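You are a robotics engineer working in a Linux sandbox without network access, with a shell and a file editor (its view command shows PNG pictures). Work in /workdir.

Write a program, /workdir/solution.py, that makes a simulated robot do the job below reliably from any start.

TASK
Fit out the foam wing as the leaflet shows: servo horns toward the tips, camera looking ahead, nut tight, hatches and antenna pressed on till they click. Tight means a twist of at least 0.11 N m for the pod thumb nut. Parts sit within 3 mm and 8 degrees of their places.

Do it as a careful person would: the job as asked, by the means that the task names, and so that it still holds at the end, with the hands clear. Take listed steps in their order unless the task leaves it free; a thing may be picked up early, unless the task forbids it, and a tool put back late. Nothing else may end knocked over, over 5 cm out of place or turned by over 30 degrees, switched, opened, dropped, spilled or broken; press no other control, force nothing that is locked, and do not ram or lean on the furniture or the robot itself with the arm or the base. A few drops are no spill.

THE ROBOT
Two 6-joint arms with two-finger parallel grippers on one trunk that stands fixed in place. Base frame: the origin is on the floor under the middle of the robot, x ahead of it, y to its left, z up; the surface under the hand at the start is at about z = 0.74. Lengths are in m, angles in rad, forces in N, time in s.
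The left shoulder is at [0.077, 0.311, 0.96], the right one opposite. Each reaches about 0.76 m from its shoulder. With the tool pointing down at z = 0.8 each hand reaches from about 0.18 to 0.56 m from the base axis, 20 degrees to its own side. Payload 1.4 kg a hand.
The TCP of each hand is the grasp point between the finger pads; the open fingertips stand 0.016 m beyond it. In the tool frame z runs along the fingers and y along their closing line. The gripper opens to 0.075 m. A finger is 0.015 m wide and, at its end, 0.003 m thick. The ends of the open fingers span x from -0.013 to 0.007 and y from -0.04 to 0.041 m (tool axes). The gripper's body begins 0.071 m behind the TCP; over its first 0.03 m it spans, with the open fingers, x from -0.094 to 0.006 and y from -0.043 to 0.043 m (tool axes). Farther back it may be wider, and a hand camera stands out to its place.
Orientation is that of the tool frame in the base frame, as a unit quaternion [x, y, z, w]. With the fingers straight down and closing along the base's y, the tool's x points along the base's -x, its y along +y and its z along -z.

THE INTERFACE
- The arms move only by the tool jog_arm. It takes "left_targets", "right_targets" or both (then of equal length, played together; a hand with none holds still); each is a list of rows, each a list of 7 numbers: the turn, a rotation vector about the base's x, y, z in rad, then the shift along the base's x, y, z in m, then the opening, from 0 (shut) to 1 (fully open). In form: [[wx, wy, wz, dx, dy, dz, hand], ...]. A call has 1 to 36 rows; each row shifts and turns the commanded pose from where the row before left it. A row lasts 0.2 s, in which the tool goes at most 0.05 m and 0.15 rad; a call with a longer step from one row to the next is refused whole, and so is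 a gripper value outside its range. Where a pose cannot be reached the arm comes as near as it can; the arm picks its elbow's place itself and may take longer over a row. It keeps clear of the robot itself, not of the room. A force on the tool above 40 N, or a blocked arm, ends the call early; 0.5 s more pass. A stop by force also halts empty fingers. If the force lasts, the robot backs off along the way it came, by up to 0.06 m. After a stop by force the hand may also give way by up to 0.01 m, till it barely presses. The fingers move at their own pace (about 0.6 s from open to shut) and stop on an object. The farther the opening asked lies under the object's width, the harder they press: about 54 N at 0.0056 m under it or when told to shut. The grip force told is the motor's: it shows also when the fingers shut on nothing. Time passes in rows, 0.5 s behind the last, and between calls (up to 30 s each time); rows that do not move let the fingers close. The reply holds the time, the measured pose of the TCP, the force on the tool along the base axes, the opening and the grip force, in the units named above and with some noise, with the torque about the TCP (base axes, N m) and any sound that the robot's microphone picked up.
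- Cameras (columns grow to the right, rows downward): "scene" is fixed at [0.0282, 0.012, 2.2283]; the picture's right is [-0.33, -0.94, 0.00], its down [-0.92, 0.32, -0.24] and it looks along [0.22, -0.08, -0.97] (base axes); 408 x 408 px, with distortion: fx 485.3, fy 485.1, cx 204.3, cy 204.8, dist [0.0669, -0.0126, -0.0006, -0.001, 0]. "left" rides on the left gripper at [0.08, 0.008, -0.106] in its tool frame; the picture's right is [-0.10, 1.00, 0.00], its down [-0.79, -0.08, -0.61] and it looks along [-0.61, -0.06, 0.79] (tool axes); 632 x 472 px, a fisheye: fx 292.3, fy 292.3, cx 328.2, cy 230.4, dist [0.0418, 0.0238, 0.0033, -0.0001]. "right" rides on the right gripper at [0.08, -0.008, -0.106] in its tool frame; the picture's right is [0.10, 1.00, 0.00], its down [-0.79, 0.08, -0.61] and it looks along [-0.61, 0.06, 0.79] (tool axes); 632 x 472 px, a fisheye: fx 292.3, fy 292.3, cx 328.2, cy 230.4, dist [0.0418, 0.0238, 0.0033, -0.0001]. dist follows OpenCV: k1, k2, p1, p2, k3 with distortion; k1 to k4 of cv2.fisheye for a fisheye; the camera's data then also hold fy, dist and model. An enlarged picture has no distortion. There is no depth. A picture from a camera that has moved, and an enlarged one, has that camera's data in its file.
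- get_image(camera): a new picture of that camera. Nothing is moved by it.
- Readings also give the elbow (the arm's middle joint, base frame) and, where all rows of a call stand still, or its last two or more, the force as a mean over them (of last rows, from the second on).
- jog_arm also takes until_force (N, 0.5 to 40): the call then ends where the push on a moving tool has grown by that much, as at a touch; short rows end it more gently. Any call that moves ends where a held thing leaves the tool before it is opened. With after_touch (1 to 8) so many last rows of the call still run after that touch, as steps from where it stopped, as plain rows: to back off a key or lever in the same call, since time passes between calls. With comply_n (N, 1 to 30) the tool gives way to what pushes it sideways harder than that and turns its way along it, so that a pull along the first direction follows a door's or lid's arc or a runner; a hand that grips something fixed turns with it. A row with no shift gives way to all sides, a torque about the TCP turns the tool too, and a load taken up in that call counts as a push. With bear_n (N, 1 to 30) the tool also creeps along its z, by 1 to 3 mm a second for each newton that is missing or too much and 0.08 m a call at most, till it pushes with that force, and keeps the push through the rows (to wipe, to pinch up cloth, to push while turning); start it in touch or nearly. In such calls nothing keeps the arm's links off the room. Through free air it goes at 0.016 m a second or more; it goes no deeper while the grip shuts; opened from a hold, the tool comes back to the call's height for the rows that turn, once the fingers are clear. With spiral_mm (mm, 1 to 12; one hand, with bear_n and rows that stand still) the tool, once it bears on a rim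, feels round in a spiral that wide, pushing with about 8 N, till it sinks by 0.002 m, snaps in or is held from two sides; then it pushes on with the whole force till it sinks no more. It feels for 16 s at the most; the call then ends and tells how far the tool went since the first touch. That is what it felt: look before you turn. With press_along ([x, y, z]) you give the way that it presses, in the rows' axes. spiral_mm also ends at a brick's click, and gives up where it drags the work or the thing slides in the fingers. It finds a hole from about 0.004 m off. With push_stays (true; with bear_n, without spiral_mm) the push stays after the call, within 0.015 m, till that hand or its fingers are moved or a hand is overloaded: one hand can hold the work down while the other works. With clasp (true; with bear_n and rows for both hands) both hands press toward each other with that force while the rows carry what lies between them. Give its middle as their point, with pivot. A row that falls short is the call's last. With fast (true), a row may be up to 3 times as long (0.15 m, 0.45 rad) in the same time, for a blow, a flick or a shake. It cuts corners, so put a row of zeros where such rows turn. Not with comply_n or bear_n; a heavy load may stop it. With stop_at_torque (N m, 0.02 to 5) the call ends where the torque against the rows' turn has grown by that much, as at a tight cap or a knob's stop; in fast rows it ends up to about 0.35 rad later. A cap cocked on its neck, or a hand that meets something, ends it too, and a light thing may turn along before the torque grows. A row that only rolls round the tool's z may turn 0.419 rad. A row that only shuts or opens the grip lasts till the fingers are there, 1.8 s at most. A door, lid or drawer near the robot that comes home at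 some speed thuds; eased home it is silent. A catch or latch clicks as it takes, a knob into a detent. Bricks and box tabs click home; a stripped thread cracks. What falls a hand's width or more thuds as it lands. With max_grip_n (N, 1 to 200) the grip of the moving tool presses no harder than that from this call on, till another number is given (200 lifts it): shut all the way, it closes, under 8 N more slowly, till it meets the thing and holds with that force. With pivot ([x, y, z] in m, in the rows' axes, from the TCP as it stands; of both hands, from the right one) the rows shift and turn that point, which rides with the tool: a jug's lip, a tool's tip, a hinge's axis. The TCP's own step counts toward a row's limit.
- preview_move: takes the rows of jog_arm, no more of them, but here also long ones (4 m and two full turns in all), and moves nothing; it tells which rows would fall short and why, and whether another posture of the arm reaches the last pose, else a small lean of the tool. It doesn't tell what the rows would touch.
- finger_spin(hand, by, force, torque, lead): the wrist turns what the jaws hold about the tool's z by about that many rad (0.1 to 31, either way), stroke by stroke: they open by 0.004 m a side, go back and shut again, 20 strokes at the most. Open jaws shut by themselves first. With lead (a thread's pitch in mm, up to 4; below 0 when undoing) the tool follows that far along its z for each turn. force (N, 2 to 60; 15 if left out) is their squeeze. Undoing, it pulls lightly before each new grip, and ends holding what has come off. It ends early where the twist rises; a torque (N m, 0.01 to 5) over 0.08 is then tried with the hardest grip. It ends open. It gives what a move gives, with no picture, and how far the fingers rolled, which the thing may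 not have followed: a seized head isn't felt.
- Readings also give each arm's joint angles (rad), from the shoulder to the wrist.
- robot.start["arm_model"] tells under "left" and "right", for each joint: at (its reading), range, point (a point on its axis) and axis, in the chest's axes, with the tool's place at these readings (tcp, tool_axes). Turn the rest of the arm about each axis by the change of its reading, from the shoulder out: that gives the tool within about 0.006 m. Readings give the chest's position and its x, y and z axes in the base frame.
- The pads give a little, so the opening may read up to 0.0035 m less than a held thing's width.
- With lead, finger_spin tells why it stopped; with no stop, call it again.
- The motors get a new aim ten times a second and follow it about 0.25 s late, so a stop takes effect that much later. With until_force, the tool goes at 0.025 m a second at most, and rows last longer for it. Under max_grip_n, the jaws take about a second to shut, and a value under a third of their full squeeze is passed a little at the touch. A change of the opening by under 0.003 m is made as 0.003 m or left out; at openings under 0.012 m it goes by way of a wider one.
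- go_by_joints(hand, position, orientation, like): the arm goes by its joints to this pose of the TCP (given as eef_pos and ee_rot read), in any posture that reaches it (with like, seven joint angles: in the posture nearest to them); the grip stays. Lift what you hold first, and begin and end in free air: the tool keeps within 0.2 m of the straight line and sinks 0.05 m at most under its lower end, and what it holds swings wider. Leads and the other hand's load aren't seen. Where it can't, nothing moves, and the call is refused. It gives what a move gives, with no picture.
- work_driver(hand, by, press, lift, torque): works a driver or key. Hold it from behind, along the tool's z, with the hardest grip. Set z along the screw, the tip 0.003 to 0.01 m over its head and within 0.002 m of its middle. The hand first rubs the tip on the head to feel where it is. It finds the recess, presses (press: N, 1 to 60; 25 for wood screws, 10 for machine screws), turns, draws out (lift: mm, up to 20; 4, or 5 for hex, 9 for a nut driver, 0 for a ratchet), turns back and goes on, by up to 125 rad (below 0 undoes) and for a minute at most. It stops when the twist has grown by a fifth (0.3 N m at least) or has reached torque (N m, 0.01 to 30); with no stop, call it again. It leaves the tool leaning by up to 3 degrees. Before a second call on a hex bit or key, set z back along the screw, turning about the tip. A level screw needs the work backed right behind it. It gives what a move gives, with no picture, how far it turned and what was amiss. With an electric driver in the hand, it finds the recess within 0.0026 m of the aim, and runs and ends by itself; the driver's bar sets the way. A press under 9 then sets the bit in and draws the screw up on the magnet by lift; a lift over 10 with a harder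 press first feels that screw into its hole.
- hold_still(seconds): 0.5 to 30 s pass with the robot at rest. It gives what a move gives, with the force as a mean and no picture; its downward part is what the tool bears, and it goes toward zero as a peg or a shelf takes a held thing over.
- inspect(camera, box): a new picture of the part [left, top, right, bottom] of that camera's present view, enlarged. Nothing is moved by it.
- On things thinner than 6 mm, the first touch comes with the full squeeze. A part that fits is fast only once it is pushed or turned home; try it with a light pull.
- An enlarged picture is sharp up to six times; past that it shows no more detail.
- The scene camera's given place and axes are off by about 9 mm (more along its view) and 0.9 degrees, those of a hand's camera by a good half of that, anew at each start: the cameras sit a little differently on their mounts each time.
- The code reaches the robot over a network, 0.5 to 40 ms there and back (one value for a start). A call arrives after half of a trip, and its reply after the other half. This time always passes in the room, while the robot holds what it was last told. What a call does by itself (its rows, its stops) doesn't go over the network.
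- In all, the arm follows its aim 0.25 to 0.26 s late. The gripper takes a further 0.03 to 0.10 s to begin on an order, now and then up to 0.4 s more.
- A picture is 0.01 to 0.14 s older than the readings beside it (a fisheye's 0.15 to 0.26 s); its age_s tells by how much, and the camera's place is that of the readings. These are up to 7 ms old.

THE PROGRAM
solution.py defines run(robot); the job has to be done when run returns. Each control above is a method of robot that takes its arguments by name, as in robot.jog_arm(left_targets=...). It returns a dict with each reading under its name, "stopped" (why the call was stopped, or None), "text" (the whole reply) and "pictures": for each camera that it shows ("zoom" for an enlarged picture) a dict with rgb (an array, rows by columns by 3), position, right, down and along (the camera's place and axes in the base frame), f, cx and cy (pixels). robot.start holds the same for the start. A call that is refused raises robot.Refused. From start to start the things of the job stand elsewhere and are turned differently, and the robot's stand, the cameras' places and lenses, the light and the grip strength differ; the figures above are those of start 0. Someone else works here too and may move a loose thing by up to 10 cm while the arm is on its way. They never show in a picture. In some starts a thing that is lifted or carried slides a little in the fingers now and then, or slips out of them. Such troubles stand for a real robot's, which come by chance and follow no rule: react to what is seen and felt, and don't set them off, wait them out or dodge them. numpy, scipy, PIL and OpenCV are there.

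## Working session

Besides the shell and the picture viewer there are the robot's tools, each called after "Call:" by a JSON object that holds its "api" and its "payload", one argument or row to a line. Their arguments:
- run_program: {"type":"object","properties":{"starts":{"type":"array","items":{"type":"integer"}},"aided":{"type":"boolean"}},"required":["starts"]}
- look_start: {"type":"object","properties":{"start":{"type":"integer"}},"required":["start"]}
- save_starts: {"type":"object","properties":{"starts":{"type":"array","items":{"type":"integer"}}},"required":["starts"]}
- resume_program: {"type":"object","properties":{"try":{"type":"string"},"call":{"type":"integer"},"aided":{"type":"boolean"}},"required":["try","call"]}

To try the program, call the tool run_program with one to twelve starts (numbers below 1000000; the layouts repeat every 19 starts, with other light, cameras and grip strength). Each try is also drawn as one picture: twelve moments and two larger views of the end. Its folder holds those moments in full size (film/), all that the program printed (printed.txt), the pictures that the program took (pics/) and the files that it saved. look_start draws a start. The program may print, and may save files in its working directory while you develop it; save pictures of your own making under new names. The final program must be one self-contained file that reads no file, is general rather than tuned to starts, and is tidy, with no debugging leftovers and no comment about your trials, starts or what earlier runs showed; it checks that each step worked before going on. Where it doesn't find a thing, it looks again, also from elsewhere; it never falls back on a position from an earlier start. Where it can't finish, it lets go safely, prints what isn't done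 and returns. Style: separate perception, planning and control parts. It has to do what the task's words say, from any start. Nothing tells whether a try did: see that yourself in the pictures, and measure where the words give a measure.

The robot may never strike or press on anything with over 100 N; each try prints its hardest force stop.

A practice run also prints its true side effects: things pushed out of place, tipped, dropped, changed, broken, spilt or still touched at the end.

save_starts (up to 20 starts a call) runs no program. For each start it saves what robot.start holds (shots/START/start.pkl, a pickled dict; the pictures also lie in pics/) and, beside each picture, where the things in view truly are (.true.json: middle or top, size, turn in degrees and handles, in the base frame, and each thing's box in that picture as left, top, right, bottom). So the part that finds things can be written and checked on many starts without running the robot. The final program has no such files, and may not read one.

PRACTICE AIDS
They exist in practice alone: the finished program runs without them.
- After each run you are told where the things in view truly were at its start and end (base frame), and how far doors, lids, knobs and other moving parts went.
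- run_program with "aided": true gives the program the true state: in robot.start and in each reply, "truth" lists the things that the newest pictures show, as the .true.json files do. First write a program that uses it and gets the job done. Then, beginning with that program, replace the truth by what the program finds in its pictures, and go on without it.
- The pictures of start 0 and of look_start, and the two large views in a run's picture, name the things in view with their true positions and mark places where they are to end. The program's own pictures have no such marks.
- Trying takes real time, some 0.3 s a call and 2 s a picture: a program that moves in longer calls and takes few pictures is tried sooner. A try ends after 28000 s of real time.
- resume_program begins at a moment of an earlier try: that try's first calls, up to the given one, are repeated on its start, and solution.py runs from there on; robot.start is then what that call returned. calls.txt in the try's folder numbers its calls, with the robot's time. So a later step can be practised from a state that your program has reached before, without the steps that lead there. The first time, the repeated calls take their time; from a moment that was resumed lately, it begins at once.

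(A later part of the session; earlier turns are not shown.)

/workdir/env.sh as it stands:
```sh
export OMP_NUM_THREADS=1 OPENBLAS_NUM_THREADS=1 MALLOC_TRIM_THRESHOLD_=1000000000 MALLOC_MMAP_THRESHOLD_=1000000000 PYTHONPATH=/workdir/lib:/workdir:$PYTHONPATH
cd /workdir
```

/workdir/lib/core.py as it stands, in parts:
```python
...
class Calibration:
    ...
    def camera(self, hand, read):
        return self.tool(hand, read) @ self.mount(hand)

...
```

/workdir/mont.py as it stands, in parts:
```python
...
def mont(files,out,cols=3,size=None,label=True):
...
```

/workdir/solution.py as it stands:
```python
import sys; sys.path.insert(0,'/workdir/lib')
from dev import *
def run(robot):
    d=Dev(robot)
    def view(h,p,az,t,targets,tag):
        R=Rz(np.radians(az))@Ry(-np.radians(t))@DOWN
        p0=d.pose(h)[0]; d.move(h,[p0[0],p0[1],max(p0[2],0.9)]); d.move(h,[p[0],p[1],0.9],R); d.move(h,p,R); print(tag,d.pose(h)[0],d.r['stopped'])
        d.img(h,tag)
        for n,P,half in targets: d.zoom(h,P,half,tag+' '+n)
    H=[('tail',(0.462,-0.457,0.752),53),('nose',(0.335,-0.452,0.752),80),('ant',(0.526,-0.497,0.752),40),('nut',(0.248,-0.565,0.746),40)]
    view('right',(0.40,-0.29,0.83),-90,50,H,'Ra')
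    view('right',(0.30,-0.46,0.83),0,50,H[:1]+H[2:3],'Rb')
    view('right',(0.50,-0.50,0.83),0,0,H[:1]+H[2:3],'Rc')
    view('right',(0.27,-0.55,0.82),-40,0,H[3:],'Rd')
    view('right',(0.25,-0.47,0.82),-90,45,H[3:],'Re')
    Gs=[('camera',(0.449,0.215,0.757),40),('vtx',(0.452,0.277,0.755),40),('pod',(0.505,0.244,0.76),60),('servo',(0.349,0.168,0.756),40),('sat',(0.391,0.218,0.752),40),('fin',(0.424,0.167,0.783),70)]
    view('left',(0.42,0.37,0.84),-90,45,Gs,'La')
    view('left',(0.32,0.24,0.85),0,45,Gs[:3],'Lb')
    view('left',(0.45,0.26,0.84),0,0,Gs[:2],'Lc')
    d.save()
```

```bash
cd /workdir; cat src/d_fit.py src/e_search.py
```

```text
# ======================================================================================
# Perception: pictures, colours and the fit of a shape to the edges in a picture
# ======================================================================================

# Hue in degrees, its tolerance, and the usual saturation, in the measure of colour_features.
HUES = {"blue": (-116, 22, 0.75), "yellow": (82, 14, 1.0), "gold": (79, 16, 0.85), "green": (168, 24, 0.55),
        "red": (33, 14, 1.0), "crimson": (12, 14, 0.95), "purple": (-55, 25, 0.75), "teal": (-148, 20, 0.8),
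        "orange": (62, 12, 1.0), "tan": (63, 25, 0.28), "tray": (68, 30, 0.19), "table": (178, 25, 0.25)}


def colour_features(rgb):
    """Log brightness, saturation and hue of balanced colours."""
    logs = np.log(np.maximum(rgb, 0) + np.float32(10))
    a = (logs[..., 0] - logs[..., 1]) * np.float32(0.7071)
    b = (logs[..., 0] + logs[..., 1] - 2 * logs[..., 2]) * np.float32(0.4082)
    return logs.mean(-1), np.hypot(a, b), np.degrees(np.arctan2(b, a))


def colour_lean(features, colour):
    """How much a colour leans toward the named one; a step of 1 is a clear difference."""
    brightness, saturation, hue = features
    if colour in HUES:
        centre, tolerance, usual = HUES[colour]
        match = np.exp(-0.5 * (wrap(hue - centre, 360) / (1.5 * tolerance)) ** 2)
        return 4 * np.minimum(saturation / usual, 1.3) * match
    if colour == "black":
        return -4 * brightness - 5 * saturation
    if colour == "hollow":
        return -7 * brightness
    if colour == "foam":
        return 2 * brightness - 6 * saturation
    return 4 * brightness - 8 * saturation


def ramp(values, zero, one):
    return np.clip((values - zero) / (one - zero), 0, 1)


def colour_match(features, colour):
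    """From 0 to 1, how well a colour fits the named one."""
    brightness, saturation, hue = features
    if colour in HUES:
        centre, tolerance, usual = HUES[colour]
        match = ramp(np.abs(wrap(hue - centre, 360)), 1.7 * tolerance, 0.9 * tolerance)
        match = match * ramp(saturation, 0.3 * usual, 0.55 * usual)
        return match * ramp(saturation, 2.6 * usual, 1.8 * usual) if usual < 0.3 else match
    if colour == "black":
        return ramp(brightness, 4.65, 4.3) * ramp(saturation, 0.2, 0.12)
    if colour == "foam":
        return ramp(brightness, 4.3, 4.7) * ramp(saturation, 0.17, 0.1)
    return ramp(brightness, 4.8, 5.1) * ramp(saturation, 0.17, 0.1)


class Picture:
    """A picture with its lens.  Points are given in the camera's frame."""

    def __init__(self, data, balance=(1, 1, 1)):
        self.rgb = np.asarray(data["rgb"], np.float32) * np.asarray(balance, np.float32)
        self.focal = np.array([data["f"], data.get("fy", data["f"])], float)
        self.centre = np.array([data["cx"], data["cy"]], float) - 0.5
        self.bend = np.r_[1, data["dist"]] if data.get("model") == "fisheye" else None
        self.size = np.array(self.rgb.shape[1::-1])
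        self.blurred = {}

    def project(self, points):
        if self.bend is None:
            return points[..., :2] / np.maximum(points[..., 2:], 1e-3) * self.focal + self.centre
        off_axis = np.maximum(np.hypot(points[..., 0], points[..., 1]), 1e-9)
        angle = np.arctan2(off_axis, points[..., 2])
        scale = angle * np.polynomial.polynomial.polyval(angle ** 2, self.bend) / off_axis
        return points[..., :2] * scale[..., None] * self.focal + self.centre

    def rays(self, pixels):
        flat = (np.asarray(pixels, float) - self.centre) / self.focal
        if self.bend is None:
            return unit(np.concatenate([flat, np.ones_like(flat[..., :1])], -1))
        radius = np.maximum(np.linalg.norm(flat, axis=-1, keepdims=True), 1e-9)
        angle = radius
        for _ in range(8):
            angle = radius / np.polynomial.polynomial.polyval(angle ** 2, self.bend)
        return np.concatenate([flat / radius * np.sin(angle), np.cos(angle)], -1)

    def holds(self, points, border=3):
        pixels = self.project(points)
        inside = np.all((pixels > border) & (pixels < self.size - 1 - border), -1)
        return inside & (points[..., 2] > 0.42 * np.linalg.norm(points, axis=-1))

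    def pixel_size(self, points):
        """Millimetres that one pixel covers at these points."""
        distance = np.linalg.norm(points, axis=-1)
        return (distance if self.bend is not None else points[..., 2] * (points[..., 2] / distance) ** 0.5) / self.focal[0]

    def sample(self, points, blur=0.7):
        blur = round(blur, 1)
        if blur not in self.blurred:
            self.blurred[blur] = cv2.GaussianBlur(self.rgb, (0, 0), blur)
        pixels = self.project(points).astype(np.float32).reshape(len(points), -1, 2)
        colours = cv2.remap(self.blurred[blur], pixels, None, cv2.INTER_LINEAR, borderMode=cv2.BORDER_REPLICATE)
        return colours.reshape(points.shape)


@dataclass
class Edges:
    """Edge points of a shape, each with the image edges that it may be."""
    index: np.ndarray       # which of the shape's edge points
    points: np.ndarray      # in the shape's frame
    planes: np.ndarray      # per candidate, the normal of the plane through the camera and the image edge
    merit: np.ndarray       # per candidate, from 0 to 1
    sigma: np.ndarray
    weight: np.ndarray
    crease: np.ndarray


def find_edges(pictures, shape, frame, reach, blockers=(), choices=3):
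    """Searches across the shape's visible edges, each in the sharpest picture that shows it.
    `frame` is the shape's pose in the camera's frame; blockers are (shape, pose, margin)."""
    eye = inv(frame)[:3, 3]
    local, along, normal, shows, crease = shape.contour(eye)
    points = apply(frame, local)
    sizes = np.array([np.where(picture.holds(points), picture.pixel_size(points), np.inf) for picture in pictures])
    index = np.flatnonzero(shows & np.isfinite(sizes.min(0)))
    probe = local[index] + 0.15 * normal[index] * (shape.owner[shape.edge[index]] >= 0)[:, None]
    hidden = shape.hides(eye, probe)
    hidden &= np.arange(len(shape.solids)) != shape.owner[shape.edge[index]][:, None]
    index = index[~hidden.any(1)]
    for other, other_frame, margin in blockers:
        back = inv(other_frame)
        index = index[~other.hides(back[:3, 3], apply(back, points[index]), margin, 0.5 + 2 * margin).any(1)]
    found = []
    for number, picture in enumerate(pictures):
        mine = index[sizes.argmin(0)[index] == number]
        if not len(mine):
            continue
        pixel = sizes[number, mine]
        stride = np.maximum(pixel * 0.8, reach / 12)
        half = int(np.clip(np.ceil(reach / stride.min()), 3, 12)) + 3
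        tangent, across = along[mine] @ frame[:3, :3].T, normal[mine] @ frame[:3, :3].T
        line = points[mine, None] + (np.arange(-half, half + 1) * stride[:, None])[..., None] * across[:, None]
        width = (0.33 * shape.length[mine])[:, None, None] * tangent[:, None]
        blur = max(0.7, 0.6 * float(np.median(stride / pixel)))
        profile = sum(picture.sample(line + side * width, blur) for side in (-1, 0, 1)) / 3
        slope = np.linalg.norm(profile[:, 2:] - profile[:, :-2], axis=-1)[:, 1:-1]
        features, lean = colour_features(profile), np.zeros(profile.shape[:2])
        colours = shape.colour[shape.edge[mine]]
        for colour in set(colours):
            lean[colours == colour] = colour_lean([f[colours == colour] for f in features], colour)
        fall = lean[:, 1:-5] - lean[:, 5:-1]
        before, strength, after = slope[:, :-2], slope[:, 1:-1], slope[:, 2:]
        merit = strength / (strength + 25) * ((strength >= before) & (strength > after) & (strength > 5))
        merit *= np.where(crease[mine, None], 0.6, np.clip(fall, 0.02, 1))
        best = np.argsort(-merit, 1)[:, :choices]
        peak = 0.5 * (before - after) / np.minimum(before - 2 * strength + after, -1e-6)
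        offset = (best + np.clip(np.take_along_axis(peak, best, 1), -0.5, 0.5) - (half - 3)) * stride[:, None]
        planes = unit(np.cross(tangent[:, None], points[mine, None] + offset[..., None] * across[:, None]))
        planes *= np.sign(dot(planes, across[:, None]))[..., None]
        edge = shape.edge[mine]
        slack = shape.slack[edge] + crease[mine] * (0.1 + 0.4 * shape.radius[edge])
        found.append((mine, local[mine], planes, np.take_along_axis(merit, best, 1),
                      np.hypot(slack, 0.5 * stride), np.minimum(shape.length[mine] / 3, 1), crease[mine]))
    return Edges(*(np.concatenate(column) for column in zip(*found))) if found else None


@dataclass
class Fit:
    frame: np.ndarray
    information: np.ndarray     # inverse covariance of a small step in the shape's own axes, from the edges alone
    support: float = 0.0        # share of the visible outline that lies on a fitting image edge
    seen: float = 0.0           # length of the visible outline
    edges: Edges = None


def fit_shape(pictures, shape, guess, covariance, reaches, blockers=(), prior=None):
    """Moves the shape from `guess` onto the image edges.  `covariance` tells how far it may lie from
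    the prior pose (the guess, if none is given), in the shape's own axes."""
    frame, prior, stiffness = guess, guess if prior is None else prior, np.linalg.inv(covariance)
    fit = Fit(guess, np.zeros((6, 6)))
    for reach in reaches:
        edges = find_edges(pictures, shape, frame, reach, blockers)
        if edges is None:
            return Fit(frame, np.zeros((6, 6)))
        for scale in reach * np.array([0.6, 0.45, 0.3, 0.2, 0.15, 0.1]):
            planes = edges.planes @ frame[:3, :3]
            miss = dot(edges.planes, apply(frame, edges.points)[:, None])
            width = np.hypot(scale, 1.5 * edges.sigma)[:, None]
            likely = edges.merit * np.exp(-0.5 * (miss / width) ** 2)
            likely /= likely.sum(1, keepdims=True) + 0.12
            weight = (likely * (edges.weight / (edges.sigma ** 2 + 0.1 * scale ** 2))[:, None]).ravel()
            rows = np.concatenate([planes, np.cross(edges.points[:, None], planes)], -1).reshape(-1, 6)
            information = 0.3 * (rows.T * weight) @ rows
            pull = 0.3 * (rows.T * weight) @ miss.ravel() + stiffness @ as_step(inv(prior) @ frame)
            frame = frame @ from_step(-np.linalg.solve(information + stiffness, pull))
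        length = shape.length[edges.index] * ~edges.crease
        fit = Fit(frame, information, likely.sum(1) @ length / max(length.sum(), 1e-6), length.sum(), edges)
    return fit


# ======================================================================================
# Perception: searching a view for the wing, the trays and the parts
# ======================================================================================


@dataclass
class View:
    """The pictures that one hand's camera took from one place."""
    pictures: list
    camera: np.ndarray          # the camera's pose in the base frame, as well as it is known
    blockers: list              # the hand and its load, as (shape, pose in the camera's frame, margin)

    def colours(self, points, blur=0.7):
        """The colours at points of the base frame, and whether these are in sight."""
        local = apply(inv(self.camera), points).reshape(-1, points.shape[-2], 3)
        colours, shown = np.zeros(local.shape, np.float32), np.zeros(local.shape[:2], bool)
        for picture in sorted(self.pictures, key=lambda picture: picture.focal[0]):
            holds = picture.holds(local, 1)
            colours[holds] = picture.sample(local, blur)[holds]
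            shown |= holds
        return colours.reshape(points.shape), (shown & self.unblocked(local)).reshape(points.shape[:-1])

    def free(self):
        """A map over the directions of sight: 1 where the hand leaves the view free."""
        mask = np.ones((640, 640), np.uint8)
        for shape, frame, _ in self.blockers:
            for solid in shape.solids:
                ends = solid.corners[solid.edges[:, :2]]
                points = np.vstack([ends[:, 0] + t * (ends[:, 1] - ends[:, 0]) for t in (0, 0.3, 0.7, 1)])
                cv2.fillConvexPoly(mask, cv2.convexHull(sight_map(apply(frame, points)).round().astype(np.int32)), 0)
        return cv2.erode(mask, None)

    def unblocked(self, local):
        return cv2.remap(self.free, sight_map(local), None, cv2.INTER_NEAREST) > 0

    def fit(self, shape, frame, covariance, reaches, blockers=(), prior=None):
        """Like fit_shape, with all poses in the base frame."""
        back = inv(self.camera)
        blockers = self.blockers + [(other, back @ place, margin) for other, place, margin in blockers]
        fit = fit_shape(self.pictures, shape, back @ frame, covariance, reaches, blockers,
                        None if prior is None else back @ prior)
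        fit.frame = self.camera @ fit.frame
        return fit


def sight_map(points):
    rays = unit(points)
    return (320 + 420 * rays[..., :2] / (1 + rays[..., 2:])).astype(np.float32)


WORK_AREA = (40, 860, -800, 800)
CELL = 5.0


def top_view(view, height, cell=CELL):
    """The colours on a level plane over the work area; rows run along x and columns along y."""
    x, y = np.meshgrid(np.arange(*WORK_AREA[:2], cell), np.arange(*WORK_AREA[2:], cell), indexing="ij")
    colours, shown = view.colours(np.stack([x, y, np.full_like(x, height)], -1), 1.0)
    return colour_features(colours), shown


def best_placement(evidence, patterns, headings):
    """Slides and turns patterns over maps of evidence; gives the best pose on the table and its score."""
    size, best = len(patterns[0]), (np.eye(4), -1.0)
    for angle in headings:
        spin = cv2.getRotationMatrix2D((size // 2, size // 2), np.degrees(angle), 1)
        score = sum(cv2.filter2D(layer.astype(np.float32), -1, cv2.warpAffine(pattern, spin, (size, size)),
                                 borderType=cv2.BORDER_CONSTANT) for layer, pattern in zip(evidence, patterns))
        row, column = np.unravel_index(score.argmax(), score.shape)
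        if score[row, column] > best[1]:
            best = shift(WORK_AREA[0] + row * CELL, WORK_AREA[2] + column * CELL, TABLE) @ turn(Z, angle), score[row, column]
    return best


def pattern_grid(radius):
    steps = np.arange(-int(radius / CELL), int(radius / CELL) + 1) * CELL
    return np.meshgrid(steps, steps, indexing="ij")


def balanced(inside, outside):
    return (inside / inside.sum() - outside / outside.sum()).astype(np.float32)


def search_wing(view):
    """A rough pose of the wing from its foam and its orange stripes, with a score up to 1."""
    x, y = pattern_grid(270)
    span = np.abs(y)
    body = (span < 220) & (x > leading_edge(span)) & (x < trailing_edge(span)) | (span < 22) & (np.abs(x) < 140)
    orange = body & (span > 52) & ((x > hinge_line(span)) | (np.abs(span - 173) < 13))
    around = cv2.dilate(body.astype(np.uint8), None, iterations=4) > body
    features, shown = top_view(view, TABLE + 14)
    evidence = [colour_match(features, colour) * shown for colour in ("foam", "orange")]
    patterns = [balanced(body & ~orange, around) / 2, balanced(orange, (body | around) & ~orange) / 2]
    return best_placement(evidence, patterns, np.arange(-180, 180, 7.5) * DEG)


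def search_tray(view, tray):
    """A rough pose of a tray from its outline against the table, with a score up to 1."""
    x, y = pattern_grid(200)
    inset = np.minimum(tray.high[0] - np.abs(x), tray.high[1] - np.abs(y))
    features, shown = top_view(view, TABLE + RIM)
    evidence = (colour_match(features, "tray") - colour_match(features, "table")) * shown
    pattern = balanced((inset > 0) & (inset < 20), (inset < 0) & (inset > -20)) / 2
    return best_placement([evidence], [pattern], np.arange(-90, 90, 5) * DEG)


def colour_spots(top, cell, kind, count):
    """Places (x, y) in a top view that have about as much of a kind's colour as that part would show."""
    features, shown = top
    match = (colour_match(features, kind.colour) * shown).astype(np.float32)
    coloured = np.vstack([solid.corners for solid in kind.shape.solids if solid.colour == kind.colour])
    size = np.sort(np.ptp(coloured, axis=0) + 2)
    radius = max(0.3 * size[1], 3) / cell
    strength = cv2.GaussianBlur(match, (0, 0), radius) - cv2.GaussianBlur(match, (0, 0), 3 * radius)
    if size[2] > 5 * size[1]:
        strength = cv2.GaussianBlur(np.maximum(strength, 0), (0, 0), size[2] / 5 / cell) * 8
    peaks = np.argwhere((strength > 0.06) & (strength >= cv2.dilate(strength, None, iterations=int(2 * radius) + 1)))
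    peaks = peaks[np.argsort(-strength[tuple(peaks.T)])[:count]]
    return peaks * cell + (WORK_AREA[0], WORK_AREA[2])


class Patch:
    """A small picture around a line of sight, in which a part's silhouette is tried in many poses."""

    def __init__(self, view, kind, point, slack):
        self.kind, self.eye = kind, view.camera[:3, 3]
        radius = np.linalg.norm(kind.shape.corners - kind.centre, axis=1).max()
        self.cell = min(radius / 13, 2.5)
        self.half, self.slack = int(1.12 * radius / self.cell) + 3, int(slack / self.cell) + 1
        self.across = unit(np.cross(point - self.eye, view.camera[:3, 1]))
        self.upward = unit(np.cross(point - self.eye, self.across))
        steps = np.arange(-self.half - self.slack, self.half + self.slack + 1) * self.cell
        self.points = point + steps[:, None, None] * self.upward + steps[:, None] * self.across
        colours, shown = view.colours(self.points, 1.0)
        features = colour_features(colours)
        self.colours = np.array([solid.colour for solid in kind.shape.solids] + [""])
        self.matches = {colour: (colour_match(features, colour) * shown).astype(np.float32) for colour in self.colours[:-1]}
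        self.hidden = (~shown).astype(np.float32)
        self.rays = unit(self.points[self.slack:-self.slack, self.slack:-self.slack] - self.eye)

    def scores(self, frame):
        """For each shift of the silhouette, how well the colours in it fit and those around it do not."""
        back = inv(frame)
        rays = self.rays.reshape(-1, 3) @ back[:3, :3].T
        painted = self.colours[self.kind.shape.paint(apply(back, self.eye), rays)].reshape(self.rays.shape[:2])
        inside = (painted != "").astype(np.uint8)
        near = cv2.dilate(inside, None)
        total, weights = 0, 1e-6
        for colour, match in self.matches.items():
            mine = (painted == colour).astype(np.uint8)
            around = cv2.dilate(mine, None, iterations=3) > np.where(inside, cv2.dilate(mine, None), near)
            if mine.sum() > 2 and around.any():
                weight = math.sqrt(mine.sum())
                total = total + weight * cv2.matchTemplate(match, balanced(mine, around), cv2.TM_CCORR)
                weights += weight
        return total / weights + np.zeros((2 * self.slack + 1,) * 2)

    def best_shift(self, frame):
        """The best score, and the pose slid along the table to where it is reached."""
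        scores = self.scores(frame)
        row, column = np.unravel_index(scores.argmax(), scores.shape)
        centre = apply(frame, self.kind.centre)
        ray = centre + self.cell * ((row - self.slack) * self.upward + (column - self.slack) * self.across) - self.eye
        return scores[row, column], shift(*(self.eye + ray * (centre[2] - self.eye[2]) / ray[2] - centre)) @ frame


def colour_score(view, kind, frame):
    return Patch(view, kind, apply(frame, kind.centre), 0).scores(frame).max()


def poses_near(view, kind, point, floor, rests, slack):
    """Resting poses of a part near a line of sight, best first, each with its colour score."""
    eye, found = view.camera[:3, 3], []
    for down in rests:
        height = apply(kind.resting(down, 0, 0, 0, floor), kind.centre)[2]
        centre = eye + (point - eye) * (height - eye[2]) / (point[2] - eye[2])
        patch = Patch(view, kind, centre, slack)
        period = 2 * np.pi / (kind.turns if abs(down[2]) > 0.99 else 1)
        angles = np.linspace(0, period, math.ceil(period * patch.half / 4.5), endpoint=False)
        tried = [patch.best_shift(kind.resting(down, angle, *centre[:2], floor)) for angle in angles]
        found += [this for number, this in enumerate(tried)
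                  if this[0] >= max(tried[number - 1][0], tried[(number + 1) % len(tried)][0])]
    return sorted(found, key=lambda entry: -entry[0])
```

```bash
cd /workdir; cat src/f_calibration.py src/g_arm.py lib/surveycal.py; cat build.py
```

```text
# ======================================================================================
# Perception: where the hands, the wing and the trays truly are
# ======================================================================================

HANDS = ("left", "right")
WANDER = spread(1.0, 0.2)       # the part of a tool's error that no joint offset explains


class Calibration:
    """A Kalman filter over each arm's joint offsets, the lean of its camera and the wander of its
    tool, and over the places of the things that lie flat on the table."""

    def __init__(self, kinematics, mounts, things):
        self.kinematics, self.mounts = kinematics, mounts      # a mount is the camera's pose in the tool's frame
        self.slot = {hand: 15 * number for number, hand in enumerate(HANDS)}
        self.slot.update({name: 30 + 3 * number for number, name in enumerate(things)})
        self.state = np.zeros(30 + 3 * len(things))
        arm = np.r_[(np.array([1.0, 1.3, 1.6, 2.2, 1.6, 2.7, 0.25, 0.25, 0.25]) * DEG) ** 2, np.diag(WANDER)]
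        self.covariance = np.diag(np.r_[arm, arm, np.zeros(3 * len(things))])
        self.known, self.last_read = set(), {}

    def tool(self, hand, read):
        """The true pose of a tool that is read at `read`."""
        offsets, _, wander = np.split(self.state[self.slot[hand]:][:15], (6, 9))
        posture, result = self.kinematics[hand].solve(read), read
        for point, axis, offset in list(zip(posture.points, posture.axes, offsets))[::-1]:
            result = shift(*point) @ turn(axis, offset) @ shift(*-point) @ result
        return pose(result[:3, 3] + wander[:3], (turn(wander[3:]) @ result)[:3, :3])

    def reading(self, hand, tool):
        """The reading at which a tool truly has this pose."""
        read = tool
        for _ in range(4):
            read = read @ inv(self.tool(hand, read)) @ tool
        return read

    def mount(self, hand):
        return shift(0, 0, TIP) @ turn(self.state[self.slot[hand] + 6:][:3]) @ shift(0, 0, -TIP) @ self.mounts[hand]

    def camera(self, hand, read):
        return self.tool(hand, read) @ self.mount(hand)

    def place(self, name):
        x, y, angle = self.state[self.slot[name]:][:3]
        return shift(x, y, TABLE) @ turn(Z, angle)

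    def put(self, name, frame):
        """Takes a rough pose for a thing and forgets what was known of it."""
        span = slice(self.slot[name], self.slot[name] + 3)
        self.state[span] = (*frame[:2, 3], heading(frame))
        self.covariance[span], self.covariance[:, span] = 0, 0
        self.loosen(name, 30, 8)
        self.known.add(name)

    def loosen(self, name, millimetres, degrees):
        span = slice(self.slot[name], self.slot[name] + 3)
        self.covariance[span, span] += np.diag([millimetres, millimetres, degrees * DEG]) ** 2

    def travel(self, hand, read):
        """The farther a tool goes, the less is left of its former wander."""
        distance, angle = gap(self.last_read.get(hand, read), read)
        self.last_read[hand], kept = read, 0.9 * math.exp(-distance / 150 - angle)
        span = slice(self.slot[hand] + 9, self.slot[hand] + 15)
        self.state[span] *= kept
        self.covariance[span] *= kept
        self.covariance[:, span] *= kept
        self.covariance[span, span] += (1 - kept ** 2) * WANDER

    def sensitivity(self, hand, read, frame, name=None):
        """How the state moves the pose in which a thing at `frame` is seen, in that thing's axes."""
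        rows = np.zeros((6, len(self.state)))
        rows[:, self.slot[hand]:self.slot[hand] + 15] = -adjoint(inv(frame)) @ np.hstack([
            self.kinematics[hand].solve(read).screws(), adjoint(read @ shift(0, 0, TIP))[:, 3:], adjoint(shift(*read[:3, 3]))])
        if name:
            rows[:, self.slot[name]:self.slot[name] + 3] = adjoint(inv(pose(rotation=frame[:3, :3])))[:, (0, 1, 5)]
        return rows

    def doubt(self, hand, read, frame, name=None):
        rows = self.sensitivity(hand, read, frame, name)
        return rows @ self.covariance @ rows.T

    def learn(self, hand, read, name, seen, information):
        """Takes in that a thing was seen at the pose `seen` in the camera's frame."""
        noise = np.linalg.inv(information + np.linalg.inv(spread(100, 30))) + spread(0.05, 0.02)
        before = self.state.copy()
        for _ in range(3):
            rows = self.sensitivity(hand, read, self.place(name), name)
            miss = as_step(inv(self.place(name)) @ self.camera(hand, read) @ seen)
            gain = self.covariance @ rows.T @ np.linalg.inv(rows @ self.covariance @ rows.T + noise)
            self.state = before + gain @ (miss + rows @ (self.state - before))
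        self.covariance -= gain @ rows @ self.covariance
        self.covariance = (self.covariance + self.covariance.T) / 2


def fit_mount(pictures, nominal, opening):
    """The camera's true pose in the tool's frame, from where the fingers show in its pictures."""
    covariance = adjoint(nominal) @ spread((3, 3.5, 7), 0.3) @ adjoint(nominal).T
    tries = [fit_shape(pictures, fingers(opening), shift(*offset) @ inv(nominal), covariance, (5, 3, 1.5, 1), prior=inv(nominal))
             for offset in [(0, 0, 0), (0, 0, 9), (0, 0, -9), (5, 0, 0), (-5, 0, 0), (0, 6, 0), (0, -6, 0)]]
    best = max(tries, key=lambda fit: fit.support)
    return inv(best.frame), best.support


def foam_balance(view, wing):
    """Gains for red, green and blue that make the wing's foam a neutral, light grey."""
    x, y = np.meshgrid(np.linspace(0.15, 0.65, 12), np.linspace(-150, 150, 40))
    x = leading_edge(np.abs(y)) * (1 - x) + trailing_edge(np.abs(y)) * x
    colours, shown = view.colours(apply(wing, np.stack([x, y, wing_top(x, y)], -1)))
    foam = np.median(colours[shown], 0)
    return foam.mean() / foam * (165 / foam.mean()) ** 0.7


# ======================================================================================
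# Planning: what an arm can reach
# ======================================================================================

DOWNWARD = pose(rotation=np.diag([-1.0, 1, -1]))


class Kinematics:
    """An arm with a turning base, three pitch joints in one plane, a side tilt and a roll."""

    def __init__(self, model, chest):
        moving = [0, 1, 3, 4, 5, 6]
        points = (np.array(model["point"])[moving] + chest) * 1000
        axes, at = np.array(model["axis"])[moving], np.array(model["at"])[moving]
        tcp = (np.array(model["tcp"]) + chest) * 1000
        self.base = np.r_[points[0, :2], points[1, 2]]
        self.shoulder = np.linalg.norm(points[1] - self.base)
        upper, fore = points[2] - points[1], points[3] - points[2]
        self.upper, self.fore = np.linalg.norm(upper), np.linalg.norm(fore)
        self.wrist = np.linalg.norm(np.cross(points[4] - points[3], axes[4]))
        centre = points[5] + (points[4] - points[5]) @ axes[5] * axes[5]
        self.centre = np.array(model["tool_axes"]) @ (centre - tcp)      # where tilt and roll axes meet
        self.elbow_offset = at[2] - np.arccos(unit(upper) @ unit(fore))
        self.limits = np.array(model["range"])[moving]
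        self.limits[0] = (-2.4, 2.4)

    def solve(self, tool):
        """The joint angles for a pose, the joints' screws, and the least margin to a limit in rad."""
        centre = tool[:3, 3] + tool[:3, :3] @ self.centre - self.base
        yaw = math.atan2(centre[1], centre[0])
        out, side = np.array([math.cos(yaw), math.sin(yaw), 0]), np.array([-math.sin(yaw), math.cos(yaw), 0])
        ahead, aside, up = tool[:3, 2] @ out, tool[:3, 2] @ side, tool[2, 2]
        pitch = math.atan2(ahead, up) % (2 * np.pi)
        link, tilt_axis = math.sin(pitch) * out + math.cos(pitch) * Z, math.cos(pitch) * out - math.sin(pitch) * Z
        wrist = centre - self.wrist * link - self.shoulder * out
        distance = np.linalg.norm(wrist)
        cosine = (distance ** 2 - self.upper ** 2 - self.fore ** 2) / (2 * self.upper * self.fore)
        bend = math.acos(min(max(cosine, -1), 1))
        lift = math.atan2(wrist @ out, wrist[2]) - math.atan2(self.fore * math.sin(bend),
                                                              self.upper + self.fore * math.cos(bend))
        roll = math.atan2(tool[:3, 1] @ tilt_axis, tool[:3, 0] @ tilt_axis)
        angles = np.array([yaw, lift, bend + self.elbow_offset, pitch - lift - bend - self.elbow_offset,
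                           np.pi / 2 + math.asin(min(max(aside, -1), 1)), roll])
        margin = min((angles - self.limits[:, 0]).min(), (self.limits[:, 1] - angles).min(),
                     (self.upper + self.fore - distance) / 60)
        shoulder = self.base + self.shoulder * out
        elbow = shoulder + self.upper * (math.sin(lift) * out + math.cos(lift) * Z)
        points = np.array([self.base, shoulder, elbow, shoulder + wrist, self.base + centre, self.base + centre])
        return Posture(angles, points, np.array([Z, side, side, side, tilt_axis, tool[:3, 2]]), margin)


@dataclass
class Posture:
    angles: np.ndarray
    points: np.ndarray      # a point on each joint's axis
    axes: np.ndarray
    margin: float

    def screws(self):
        """One column for each joint: the small step in the base frame that a turn of it makes."""
        return np.vstack([np.cross(self.points, self.axes).T, self.axes.T])


from cal import *
import time
def calibrated(i,verbose=False):
    r=pickle.load(open(f'/workdir/shots/{i}/start.pkl','rb')); l=survey_log(i); _,NOM,M=pickle.load(open('/workdir/fingercal.pkl','rb'))
    C=Calibration({h:Kinematics(r['arm_model'][h],np.array(r['chest position'])) for h in HANDS},{h:inv(M[2*i+k][1]) for k,h in enumerate(HANDS)},['wing',*TRAYS]); bal={h:(1,1,1) for h in HANDS}; V={}
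    def view(h,tag):
        es=[x for x in l if x['tag'] in(tag,tag+' z')]; read=camera_pose(es[0]['pic'])@NOM[h]; C.travel(h,read)
        return View([Picture(e['pic'],bal[h]) for e in es],C.camera(h,read),[(fingers(75),inv(C.mounts[h]),1)]),read
    def reg(h,v,read,name,shape):
        if name not in C.known: C.put(name,(search_wing(v) if name=='wing' else search_tray(v,shape))[0])
        g=C.place(name); cov=C.doubt(h,read,g,name)
        f=v.fit(shape,g,4*cov+spread(1,0.3),(12,6,3,1.5))
        if f.support<0.7 and name=='wing': f=v.fit(shape,search_wing(v)[0],spread(10,3),(12,6,3,1.5))
        inn=as_step(inv(g)@f.frame)*[1,1,1,57.3,57.3,57.3]
        if f.support>0.5: C.learn(h,read,name,inv(v.camera)@f.frame,f.information); v.camera=C.camera(h,read)
        if verbose: print(i,h,name,round(f.support,2),inn)
    for h in HANDS:
        for tag in (f'survey {h}2',f'cal {h}0',f'cal {h}1'):
            v,read=view(h,tag); reg(h,v,read,'wing',WING)
            if 'survey' in tag: bal[h]=foam_balance(v,C.place('wing'))
    for h,t in zip(HANDS,TRAYS):
        for k in (0,1):
            v,read=view(h,f'survey {h}{k}'); reg(h,v,read,t,TRAYS[t][0]); V[h,k]=v
    return C,V
if __name__=='__main__':
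    for i in range(int(sys.argv[1]),19,2):
        C,V=calibrated(i,i in(1,10)); w=[t for t in truth(i) if t['name']=='foam wing'][0]
        print(i,C.place('wing')[:2,3]-np.array(w['centre'][:2])*1000,round(heading(C.place('wing'))/DEG-w['yaw']-90,1))
        for v in V.values():
            for p in v.pictures: p.blurred={}; p.rgb=np.clip(p.rgb,0,255).astype(np.uint8)
        pickle.dump((C,V),open(f'/workdir/v/survey{i}.pkl','wb'))
import glob,sys
text=''.join(open(f).read() for f in sorted(glob.glob('/workdir/src/*.py')))
open('/workdir/lib/core.py','w').write(text.rstrip()+'\n')
if len(sys.argv)>1: open('/workdir/solution.py','w').write(text.rstrip()+'\n')
```

```bash
cd /workdir; cat lib/cal.py lib/dev.py mont.py; cat solution.py | head -50; python3 -c "
import json
t=json.load(open('shots/0/pics/000_scene.true.json')) if __import__('os').path.exists('shots/0/pics/000_scene.true.json') else None
print(t)
"; ls shots/0/pics
```

```text
"""offline model calibration + drawing helpers"""
import pickle, json, sys
sys.path.insert(0,'/workdir')
from core import *
from mont import mont
from scipy.optimize import least_squares
np.set_printoptions(precision=2,suppress=True,linewidth=200)
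def camera_pose(p):
    R=np.array([p['right'],p['down'],p['along']],float).T; u,s,vt=np.linalg.svd(R); return pose(np.array(p['position'])*1000,u@vt)
def groups(L):
    G=[]
    for l in L:
        if 'box' not in l: G.append([l])
        else: G[-1].append(l)
    return G
def survey_log(i): return pickle.load(open(f"/workdir/runs/{'006' if 1<=i<=9 else '007'}_start{i}/log.pkl",'rb'))
def truth(i):
    T={}
    for c in ('scene','left','right'):
        for t in json.load(open(f'/workdir/shots/{i}/pics/000_{c}.true.json'))['things']: T[(t['name'],tuple(t['centre']))]=t
    return list(T.values())
def draw(pic,items,scale=1,blockers=(),crop=None,im=None):
    if im is None:
        im=np.clip(pic.rgb,0,255).astype(np.uint8)
        if scale!=1: im=cv2.resize(im,None,fx=scale,fy=scale,interpolation=cv2.INTER_CUBIC)
    U=[]
    for shape,frame in items:
        e=find_edges([pic],shape,frame,0.8,blockers)
        if e is None: continue
        P=apply(frame,e.points); u=(pic.project(P)+0.5)*scale-0.5; U.append(u)
        miss=dot(e.planes,P[:,None]); ok=((abs(miss)<2.5*e.sigma[:,None])&(e.merit>0.15)).any(1)
        for q,o,c in zip(u,ok,e.crease): cv2.circle(im,(int(q[0]*16),int(q[1]*16)),18,((0,255,255) if c else (0,255,0)) if o else (255,0,255),-1,cv2.LINE_AA,4)
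    if crop and U:
        U=np.vstack(U); c=(U.min(0)+U.max(0))/2; h=max((U.max(0)-U.min(0)).max()/2*1.25,20); k=crop/(2*h)
        im=cv2.warpAffine(im,np.array([[k,0,crop/2-k*c[0]],[0,k,crop/2-k*c[1]]]),(crop,crop),flags=cv2.INTER_CUBIC)
    return im
def bundle(make,params,sig,obs,reaches,verbose=True):
    """make(dict)->Shape; obs: list of dict(pics,frame,cov,prior,blockers). Refines params and frames."""
    names=[k for k in params if sig.get(k,sig['*'])>0]; p0=np.array([params[k] for k in names],float); p=p0.copy(); s0=np.array([sig.get(k,sig['*']) for k in names])
    mk=lambda v,key:make({**params,**dict(zip(names,v))},*(() if key is None else (key,)))
    for reach in reaches:
        made={k:(mk(p,k),[mk(p+0.02*s0[i]*np.eye(len(p))[i],k) for i in range(len(p))]) for k in set(o.get('key') for o in obs)}
        data=[]
        for o in obs:
            shape,shapes=made[o.get('key')]
            f=fit_shape(o['pics'],shape,o['frame'],o['cov'],[reach],o.get('blockers',()),o.get('prior',o['frame'])); o['frame']=f.frame; o['support']=f.support
            e=find_edges(o['pics'],shape,f.frame,reach,o.get('blockers',()))
            if e is None: continue
            eye=inv(f.frame)[:3,3]; a=(eye,shape.edge[e.index],shape.share[e.index]); b=shape.contour(*a)[0]
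            D=np.stack([(s.contour(*a)[0]-b)/(0.02*s0[i]) for i,s in enumerate(shapes)],-1); D[abs(D*s0).max((1,2))>60]=0
            data.append((o,e,D))
        dp=np.zeros(len(p))
        for scale in reach*np.array([0.6,0.45,0.3,0.2,0.15,0.1,0.1]):
            H=np.diag(1/s0**2); g=(p+dp-p0)/s0**2; back=[]
            for o,e,D in data:
                fr=o['frame']; pts=e.points+D@dp; pl=e.planes@fr[:3,:3]; miss=dot(e.planes,apply(fr,pts)[:,None])
                li=e.merit*np.exp(-0.5*(miss/np.hypot(scale,1.5*e.sigma)[:,None])**2); li/=li.sum(1,keepdims=True)+0.12
                w=(li*(e.weight/(e.sigma**2+0.1*scale**2))[:,None]).ravel()*0.3
                A=np.concatenate([pl,np.cross(pts[:,None],pl)],-1).reshape(-1,6); B=np.einsum('nci,nip->ncp',pl,D).reshape(-1,len(p)); m=miss.ravel()
                S=np.linalg.inv(o['cov']); Haa=(A.T*w)@A+S; Hab=(A.T*w)@B; ga=(A.T*w)@m+S@as_step(inv(o.get('prior',fr))@fr); K=np.linalg.inv(Haa)
                H+=(B.T*w)@B-Hab.T@K@Hab; g+=(B.T*w)@m-Hab.T@K@ga; back.append((K,Hab,ga)); o['rms']=np.sqrt((w*m*m).sum()/max(w.sum(),1e-9))
            d=-np.linalg.solve(H,g); dp+=d
            for (o,e,D),(K,Hab,ga) in zip(data,back): o['frame']=o['frame']@from_step(-K@(ga+Hab@d))
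        p=p+dp
    sd=np.sqrt(np.diag(np.linalg.inv(H)))
    if verbose:
        print('support',np.array([o['support'] for o in obs]),'rms',np.array([o.get('rms',0) for o in obs]))
        print(', '.join(f'{k}={v:.{2 if s>0.05 else 4}f}'+(f'(±{d:.1f})' if d>0.25 else '') for k,v,d,s in zip(names,p,sd,s0)))
    return {**params,**dict(zip(names,p))}
def plane_view(pic,frame,origin,u,v,ur,vr,res,grid=5):
    """rectified view of a plane in the shape's frame: columns along u, rows down along -v"""
    a=np.arange(ur[0],ur[1],res); b=np.arange(vr[1],vr[0],-res); A,B=np.meshgrid(a,b)
    P=np.array(origin,float)+A[...,None]*np.array(u)+B[...,None]*np.array(v)
    px=pic.project(apply(frame,P)).astype(np.float32); im=cv2.remap(np.clip(pic.rgb,0,255).astype(np.uint8),px,None,cv2.INTER_CUBIC)
    im=((im/255.)**0.7*255).astype(np.uint8)
    if grid:
        for x in np.arange(np.ceil(ur[0]/grid),ur[1]/grid)*grid:
            c=int(round((x-ur[0])/res)); cv2.putText(im,str(int(x)),(c-10,im.shape[0]-3),0,0.35,(255,255,0))
            for y in np.arange(np.ceil(vr[0]/grid),vr[1]/grid)*grid: cv2.circle(im,(c,int(round((vr[1]-y)/res))),1,(255,0,255),-1)
        for y in np.arange(np.ceil(vr[0]/grid),vr[1]/grid)*grid: cv2.putText(im,str(int(y)),(0,int(round((vr[1]-y)/res))+4),0,0.35,(255,255,0))
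    return im
def tool_pose(r,h): return pose(np.array(r[h+'_eef_pos'])*1000,Rotation.from_quat(r[h+'_ee_rot']).as_matrix())
import numpy as np, pickle, cv2, json
from scipy.spatial.transform import Rotation as Rot
DOWN=np.diag([-1.,1,-1])
def Rz(a): return Rot.from_rotvec([0,0,a]).as_matrix()
def Ry(a): return Rot.from_rotvec([0,a,0]).as_matrix()
def Rx(a): return Rot.from_rotvec([a,0,0]).as_matrix()
def camR(p): 
    R=np.array([p['right'],p['down'],p['along']],float).T
    u,s,vt=np.linalg.svd(R); return u@vt
def projc(p,Pc):
    Pc=np.atleast_2d(Pc)
    if p.get('model')=='fisheye':
        r=np.hypot(Pc[:,0],Pc[:,1]); th=np.arctan2(r,Pc[:,2]); k=p['dist']; t2=th*th
        s=th*(1+t2*(k[0]+t2*(k[1]+t2*(k[2]+t2*k[3]))))/np.maximum(r,1e-12)
        return np.c_[p['f']*s*Pc[:,0]+p['cx'],p['fy']*s*Pc[:,1]+p['cy']]
    return np.c_[p['f']*Pc[:,0]/Pc[:,2]+p['cx'],p['f']*Pc[:,1]/Pc[:,2]+p['cy']]
def proj(p,P): return projc(p,(np.atleast_2d(P)-np.array(p['position']))@camR(p))
class Dev:
    def __init__(s,robot):
        s.robot=robot; s.r=robot.start; s.open={'left':1.,'right':1.}; s.log=[]; s.pic={}
    def pose(s,h): return np.array(s.r[h+'_eef_pos']),Rot.from_quat(s.r[h+'_ee_rot']).as_matrix()
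    def jog(s,h,rows,**k):
        s.r=s.robot.jog_arm(**{h+'_targets':[[float(x) for x in r] for r in rows]},**k)
        if s.r['stopped']: print('STOP',s.r['stopped'])
        return s.r
    def move(s,h,p,R=None,o=None,step=0.04,**k):
        p0,R0=s.pose(h)
        if o is not None: s.open[h]=o
        w=np.zeros(3) if R is None else Rot.from_matrix(R@R0.T).as_rotvec()
        d=np.array(p)-p0
        n=max(1,int(np.ceil(max(np.linalg.norm(d)/step,np.linalg.norm(w)/0.14))))
        return s.jog(h,[list(w/n)+list(d/n)+[s.open[h]]]*n,**k)
    def img(s,h,tag=''):
        p=s.robot.get_image(camera=h)['pictures'][h]; s.pic[h]=p
        s.log.append(dict(tag=tag,hand=h,pic=p,r={k:v for k,v in s.r.items() if k not in('pictures','text')})); return p
    def zoom(s,h,P,half=53,tag=''):
        u=proj(s.pic[h],P)[0]; u=np.clip(u,[half,half],[632-half,472-half])
        return s.box(h,[int(u[0]-half),int(u[1]-half),int(u[0]+half),int(u[1]+half)],tag)
    def box(s,h,b,tag=''):
        p=s.robot.inspect(camera=h,box=b)['pictures']['zoom']
        s.log.append(dict(tag=tag,hand=h,pic=p,box=b,r={k:v for k,v in s.r.items() if k not in('pictures','text')})); return p
    def save(s): pickle.dump(s.log,open('log.pkl','wb'))
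def survey_log(i):
    return pickle.load(open(f"/workdir/runs/{'006' if 1<=i<=9 else '007'}_start{i}/log.pkl",'rb'))
def truth(i):
    T={}
    for c in ('scene','left','right'):
        for t in json.load(open(f'/workdir/shots/{i}/pics/000_{c}.true.json'))['things']: T[(t['name'],tuple(t['centre']))]=t
    return list(T.values())
def topview(p,x0,x1,y0,y1,z,res):
    xs=np.arange(x1,x0,-res); ys=np.arange(y1,y0,-res); X,Y=np.meshgrid(xs,ys,indexing='ij')
    u=proj(p,np.c_[X.ravel(),Y.ravel(),np.full(X.size,z)]).astype(np.float32).reshape(*X.shape,2)
    return cv2.remap(p['rgb'],u[...,0],u[...,1],cv2.INTER_CUBIC)
import sys
from PIL import Image, ImageDraw
def mont(files,out,cols=3,size=None,label=True):
    ims=[Image.open(f).convert('RGB') if isinstance(f,str) else Image.fromarray(f) for f in files]
    if size: ims=[im.resize((size,int(im.height*size/im.width)),Image.LANCZOS) for im in ims]
    w=max(i.width for i in ims);h=max(i.height for i in ims)
    rows=(len(ims)+cols-1)//cols
    W=Image.new('RGB',(w*cols,h*rows))
    for j,im in enumerate(ims):
        W.paste(im,((j%cols)*w,(j//cols)*h))
        if label: ImageDraw.Draw(W).text(((j%cols)*w+3,(j//cols)*h+3),files[j].split('/')[-1] if isinstance(files[j],str) else str(j),fill=(255,0,255))
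    W.save(out)
if __name__=='__main__':
    mont(sys.argv[4:],sys.argv[1],int(sys.argv[2]),int(sys.argv[3]) or None)
import sys; sys.path.insert(0,'/workdir/lib')
from dev import *
def run(robot):
    d=Dev(robot)
    def view(h,p,az,t,targets,tag):
        R=Rz(np.radians(az))@Ry(-np.radians(t))@DOWN
        p0=d.pose(h)[0]; d.move(h,[p0[0],p0[1],max(p0[2],0.9)]); d.move(h,[p[0],p[1],0.9],R); d.move(h,p,R); print(tag,d.pose(h)[0],d.r['stopped'])
        d.img(h,tag)
        for n,P,half in targets: d.zoom(h,P,half,tag+' '+n)
    H=[('tail',(0.462,-0.457,0.752),53),('nose',(0.335,-0.452,0.752),80),('ant',(0.526,-0.497,0.752),40),('nut',(0.248,-0.565,0.746),40)]
    view('right',(0.40,-0.29,0.83),-90,50,H,'Ra')
    view('right',(0.30,-0.46,0.83),0,50,H[:1]+H[2:3],'Rb')
    view('right',(0.50,-0.50,0.83),0,0,H[:1]+H[2:3],'Rc')
    view('right',(0.27,-0.55,0.82),-40,0,H[3:],'Rd')
    view('right',(0.25,-0.47,0.82),-90,45,H[3:],'Re')
    Gs=[('camera',(0.449,0.215,0.757),40),('vtx',(0.452,0.277,0.755),40),('pod',(0.505,0.244,0.76),60),('servo',(0.349,0.168,0.756),40),('sat',(0.391,0.218,0.752),40),('fin',(0.424,0.167,0.783),70)]
    view('left',(0.42,0.37,0.84),-90,45,Gs,'La')
    view('left',(0.32,0.24,0.85),0,45,Gs[:3],'Lb')
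    view('left',(0.45,0.26,0.84),0,0,Gs[:2],'Lc')
    d.save()
{'time_s': 0.0, 'things': [{'name': 'foam wing', 'centre': [0.391, -0.112, 0.758], 'size': [0.44, 0.286, 0.037], 'yaw': -89.0, 'tilt': 0, 'foot_top_z': [0.74, 0.777], 'box': [119, 141, 261, 244]}, {'name': 'carbon spar', 'centre': [0.407, -0.394, 0.75], 'size': [0.22, 0.005, 0.012], 'yaw': -2.0, 'tilt': 0, 'foot_top_z': [0.744, 0.756], 'box': [268, 137, 291, 194]}, {'name': 'wing battery', 'centre': [0.314, 0.284, 0.756], 'size': [0.034, 0.07, 0.024], 'yaw': -93.0, 'tilt': 0, 'foot_top_z': [0.744, 0.768], 'box': [75, 251, 92, 276]}, {'name': 'radio receiver', 'centre': [0.283, 0.213, 0.751], 'size': [0.028, 0.014, 0.015], 'yaw': 99.0, 'tilt': 0, 'foot_top_z': [0.744, 0.759], 'box': [103, 262, 115, 270]}, {'name': 'autopilot module', 'centre': [0.394, 0.28, 0.752], 'size': [0.036, 0.026, 0.016], 'yaw': -93.0, 'tilt': 0, 'foot_top_z': [0.744, 0.76], 'box': [71, 233, 85, 245]}, {'name': 'motor driver', 'centre': [0.335, 0.223, 0.751], 'size': [0.036, 0.015, 0.015], 'yaw': -93.0, 'tilt': 0, 'foot_top_z': [0.744, 0.759], 'box': [95, 247, 108, 255]}, {'name': 'wing camera', 'centre': [0.449, 0.215, 0.757], 'size': [0.023, 0.027, 0.027], 'yaw': -93.0, 'tilt': 0, 'foot_top_z': [0.744, 0.771], 'box': [88, 210, 97, 220]}, {'name': 'satellite receiver', 'centre': [0.391, 0.218, 0.752], 'size': [0.024, 0.024, 0.017], 'yaw': -93.0, 'tilt': 0, 'foot_top_z': [0.744, 0.761], 'box': [92, 229, 103, 238]}, {'name': 'video transmitter', 'centre': [0.452, 0.277, 0.755], 'size': [0.028, 0.028, 0.022], 'yaw': -93.0, 'tilt': 0, 'foot_top_z': [0.744, 0.766], 'box': [68, 216, 80, 227]}, {'name': 'servo', 'centre': [0.293, 0.171, 0.756], 'size': [0.024, 0.023, 0.025], 'yaw': -93.0, 'tilt': 0, 'foot_top_z': [0.744, 0.769], 'box': [117,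 254, 127, 263]}, {'name': 'servo', 'centre': [0.349, 0.168, 0.756], 'size': [0.024, 0.023, 0.025], 'yaw': -93.0, 'tilt': 0, 'foot_top_z': [0.744, 0.769], 'box': [112, 236, 122, 246]}, {'name': 'wing fin', 'centre': [0.424, 0.167, 0.783], 'size': [0.004, 0.074, 0.078], 'yaw': -93.0, 'tilt': 0, 'foot_top_z': [0.744, 0.822], 'box': [104, 202, 115, 230]}, {'name': 'wing fin', 'centre': [0.505, 0.162, 0.783], 'size': [0.004, 0.074, 0.078], 'yaw': -93.0, 'tilt': 0, 'foot_top_z': [0.744, 0.822], 'box': [97, 176, 108, 206]}, {'name': 'motor pod', 'centre': [0.505, 0.244, 0.759], 'size': [0.1, 0.066, 0.03], 'yaw': -93.0, 'tilt': 0, 'foot_top_z': [0.744, 0.774], 'box': [60, 188, 92, 214]}, {'name': 'nose hatch', 'centre': [0.335, -0.452, 0.753], 'size': [0.054, 0.114, 0.019], 'yaw': -92.0, 'tilt': 0, 'foot_top_z': [0.744, 0.763], 'box': [291, 164, 319, 201]}, {'name': 'tail hatch', 'centre': [0.462, -0.457, 0.752], 'size': [0.054, 0.064, 0.016], 'yaw': -92.0, 'tilt': 0, 'foot_top_z': [0.744, 0.76], 'box': [281, 135, 303, 158]}]}
000_left.json
000_left.png
000_left.true.json
000_right.json
000_right.png
000_right.true.json
000_scene.json
000_scene.png
000_scene.true.json
```

View /workdir/start0/pics/000_scene.png

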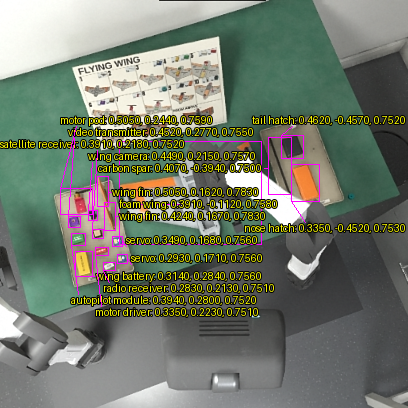

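```bash
cd /workdir; source env.sh; python3 build.py; cat > t1.py <<'E'
from cal import *
ims=[]
for i in (0,4):
    C,V=pickle.load(open(f'v/survey{i}.pkl','rb'))
    for k,v in V.items():
        print(i,k,[p.rgb.shape for p in v.pictures],[p.focal[0] for p in v.pictures],v.camera[:3,3],v.camera[:3,2])
        if i==0: ims+= [cv2.resize(p.rgb,(500,int(500*p.rgb.shape[0]/p.rgb.shape[1]))) for p in v.pictures]
mont(ims,'v/a.png',4)
E
python3 t1.py
```

```text
0 ('left', 0) [(472, 632, 3), (632, 632, 3)] [np.float64(292.3), np.float64(445.2)] [ 207.19  237.46 1073.39] [ 0.63 -0.02 -0.78]
0 ('left', 1) [(472, 632, 3), (632, 632, 3)] [np.float64(292.3), np.float64(503.0)] [ 348.17  233.42 1027.47] [ 0.63 -0.01 -0.78]
0 ('right', 0) [(472, 632, 3), (632, 632, 3)] [np.float64(292.3), np.float64(445.2)] [ 190.66 -457.61 1049.14] [ 0.68 -0.   -0.73]
0 ('right', 1) [(472, 632, 3), (632, 632, 3)] [np.float64(292.3), np.float64(503.0)] [ 332.51 -465.23 1004.5 ] [ 0.67  0.01 -0.74]
4 ('left', 0) [(472, 632, 3), (632, 632, 3)] [np.float64(292.3), np.float64(445.2)] [ 210.23  284.26 1076.9 ] [ 0.65 -0.12 -0.75]
4 ('left', 1) [(472, 632, 3), (632, 632, 3)] [np.float64(292.3), np.float64(503.0)] [ 369.62  279.69 1029.02] [ 0.65 -0.11 -0.75]
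4 ('right', 0) [(472, 632, 3), (632, 632, 3)] [np.float64(292.3), np.float64(445.2)] [ 185.65 -433.52 1069.89] [ 0.66  0.03 -0.75]
4 ('right', 1) [(472, 632, 3), (632, 632, 3)] [np.float64(292.3), np.float64(503.0)] [ 355.86 -443.84 1022.28] [ 0.65  0.05 -0.75]
```

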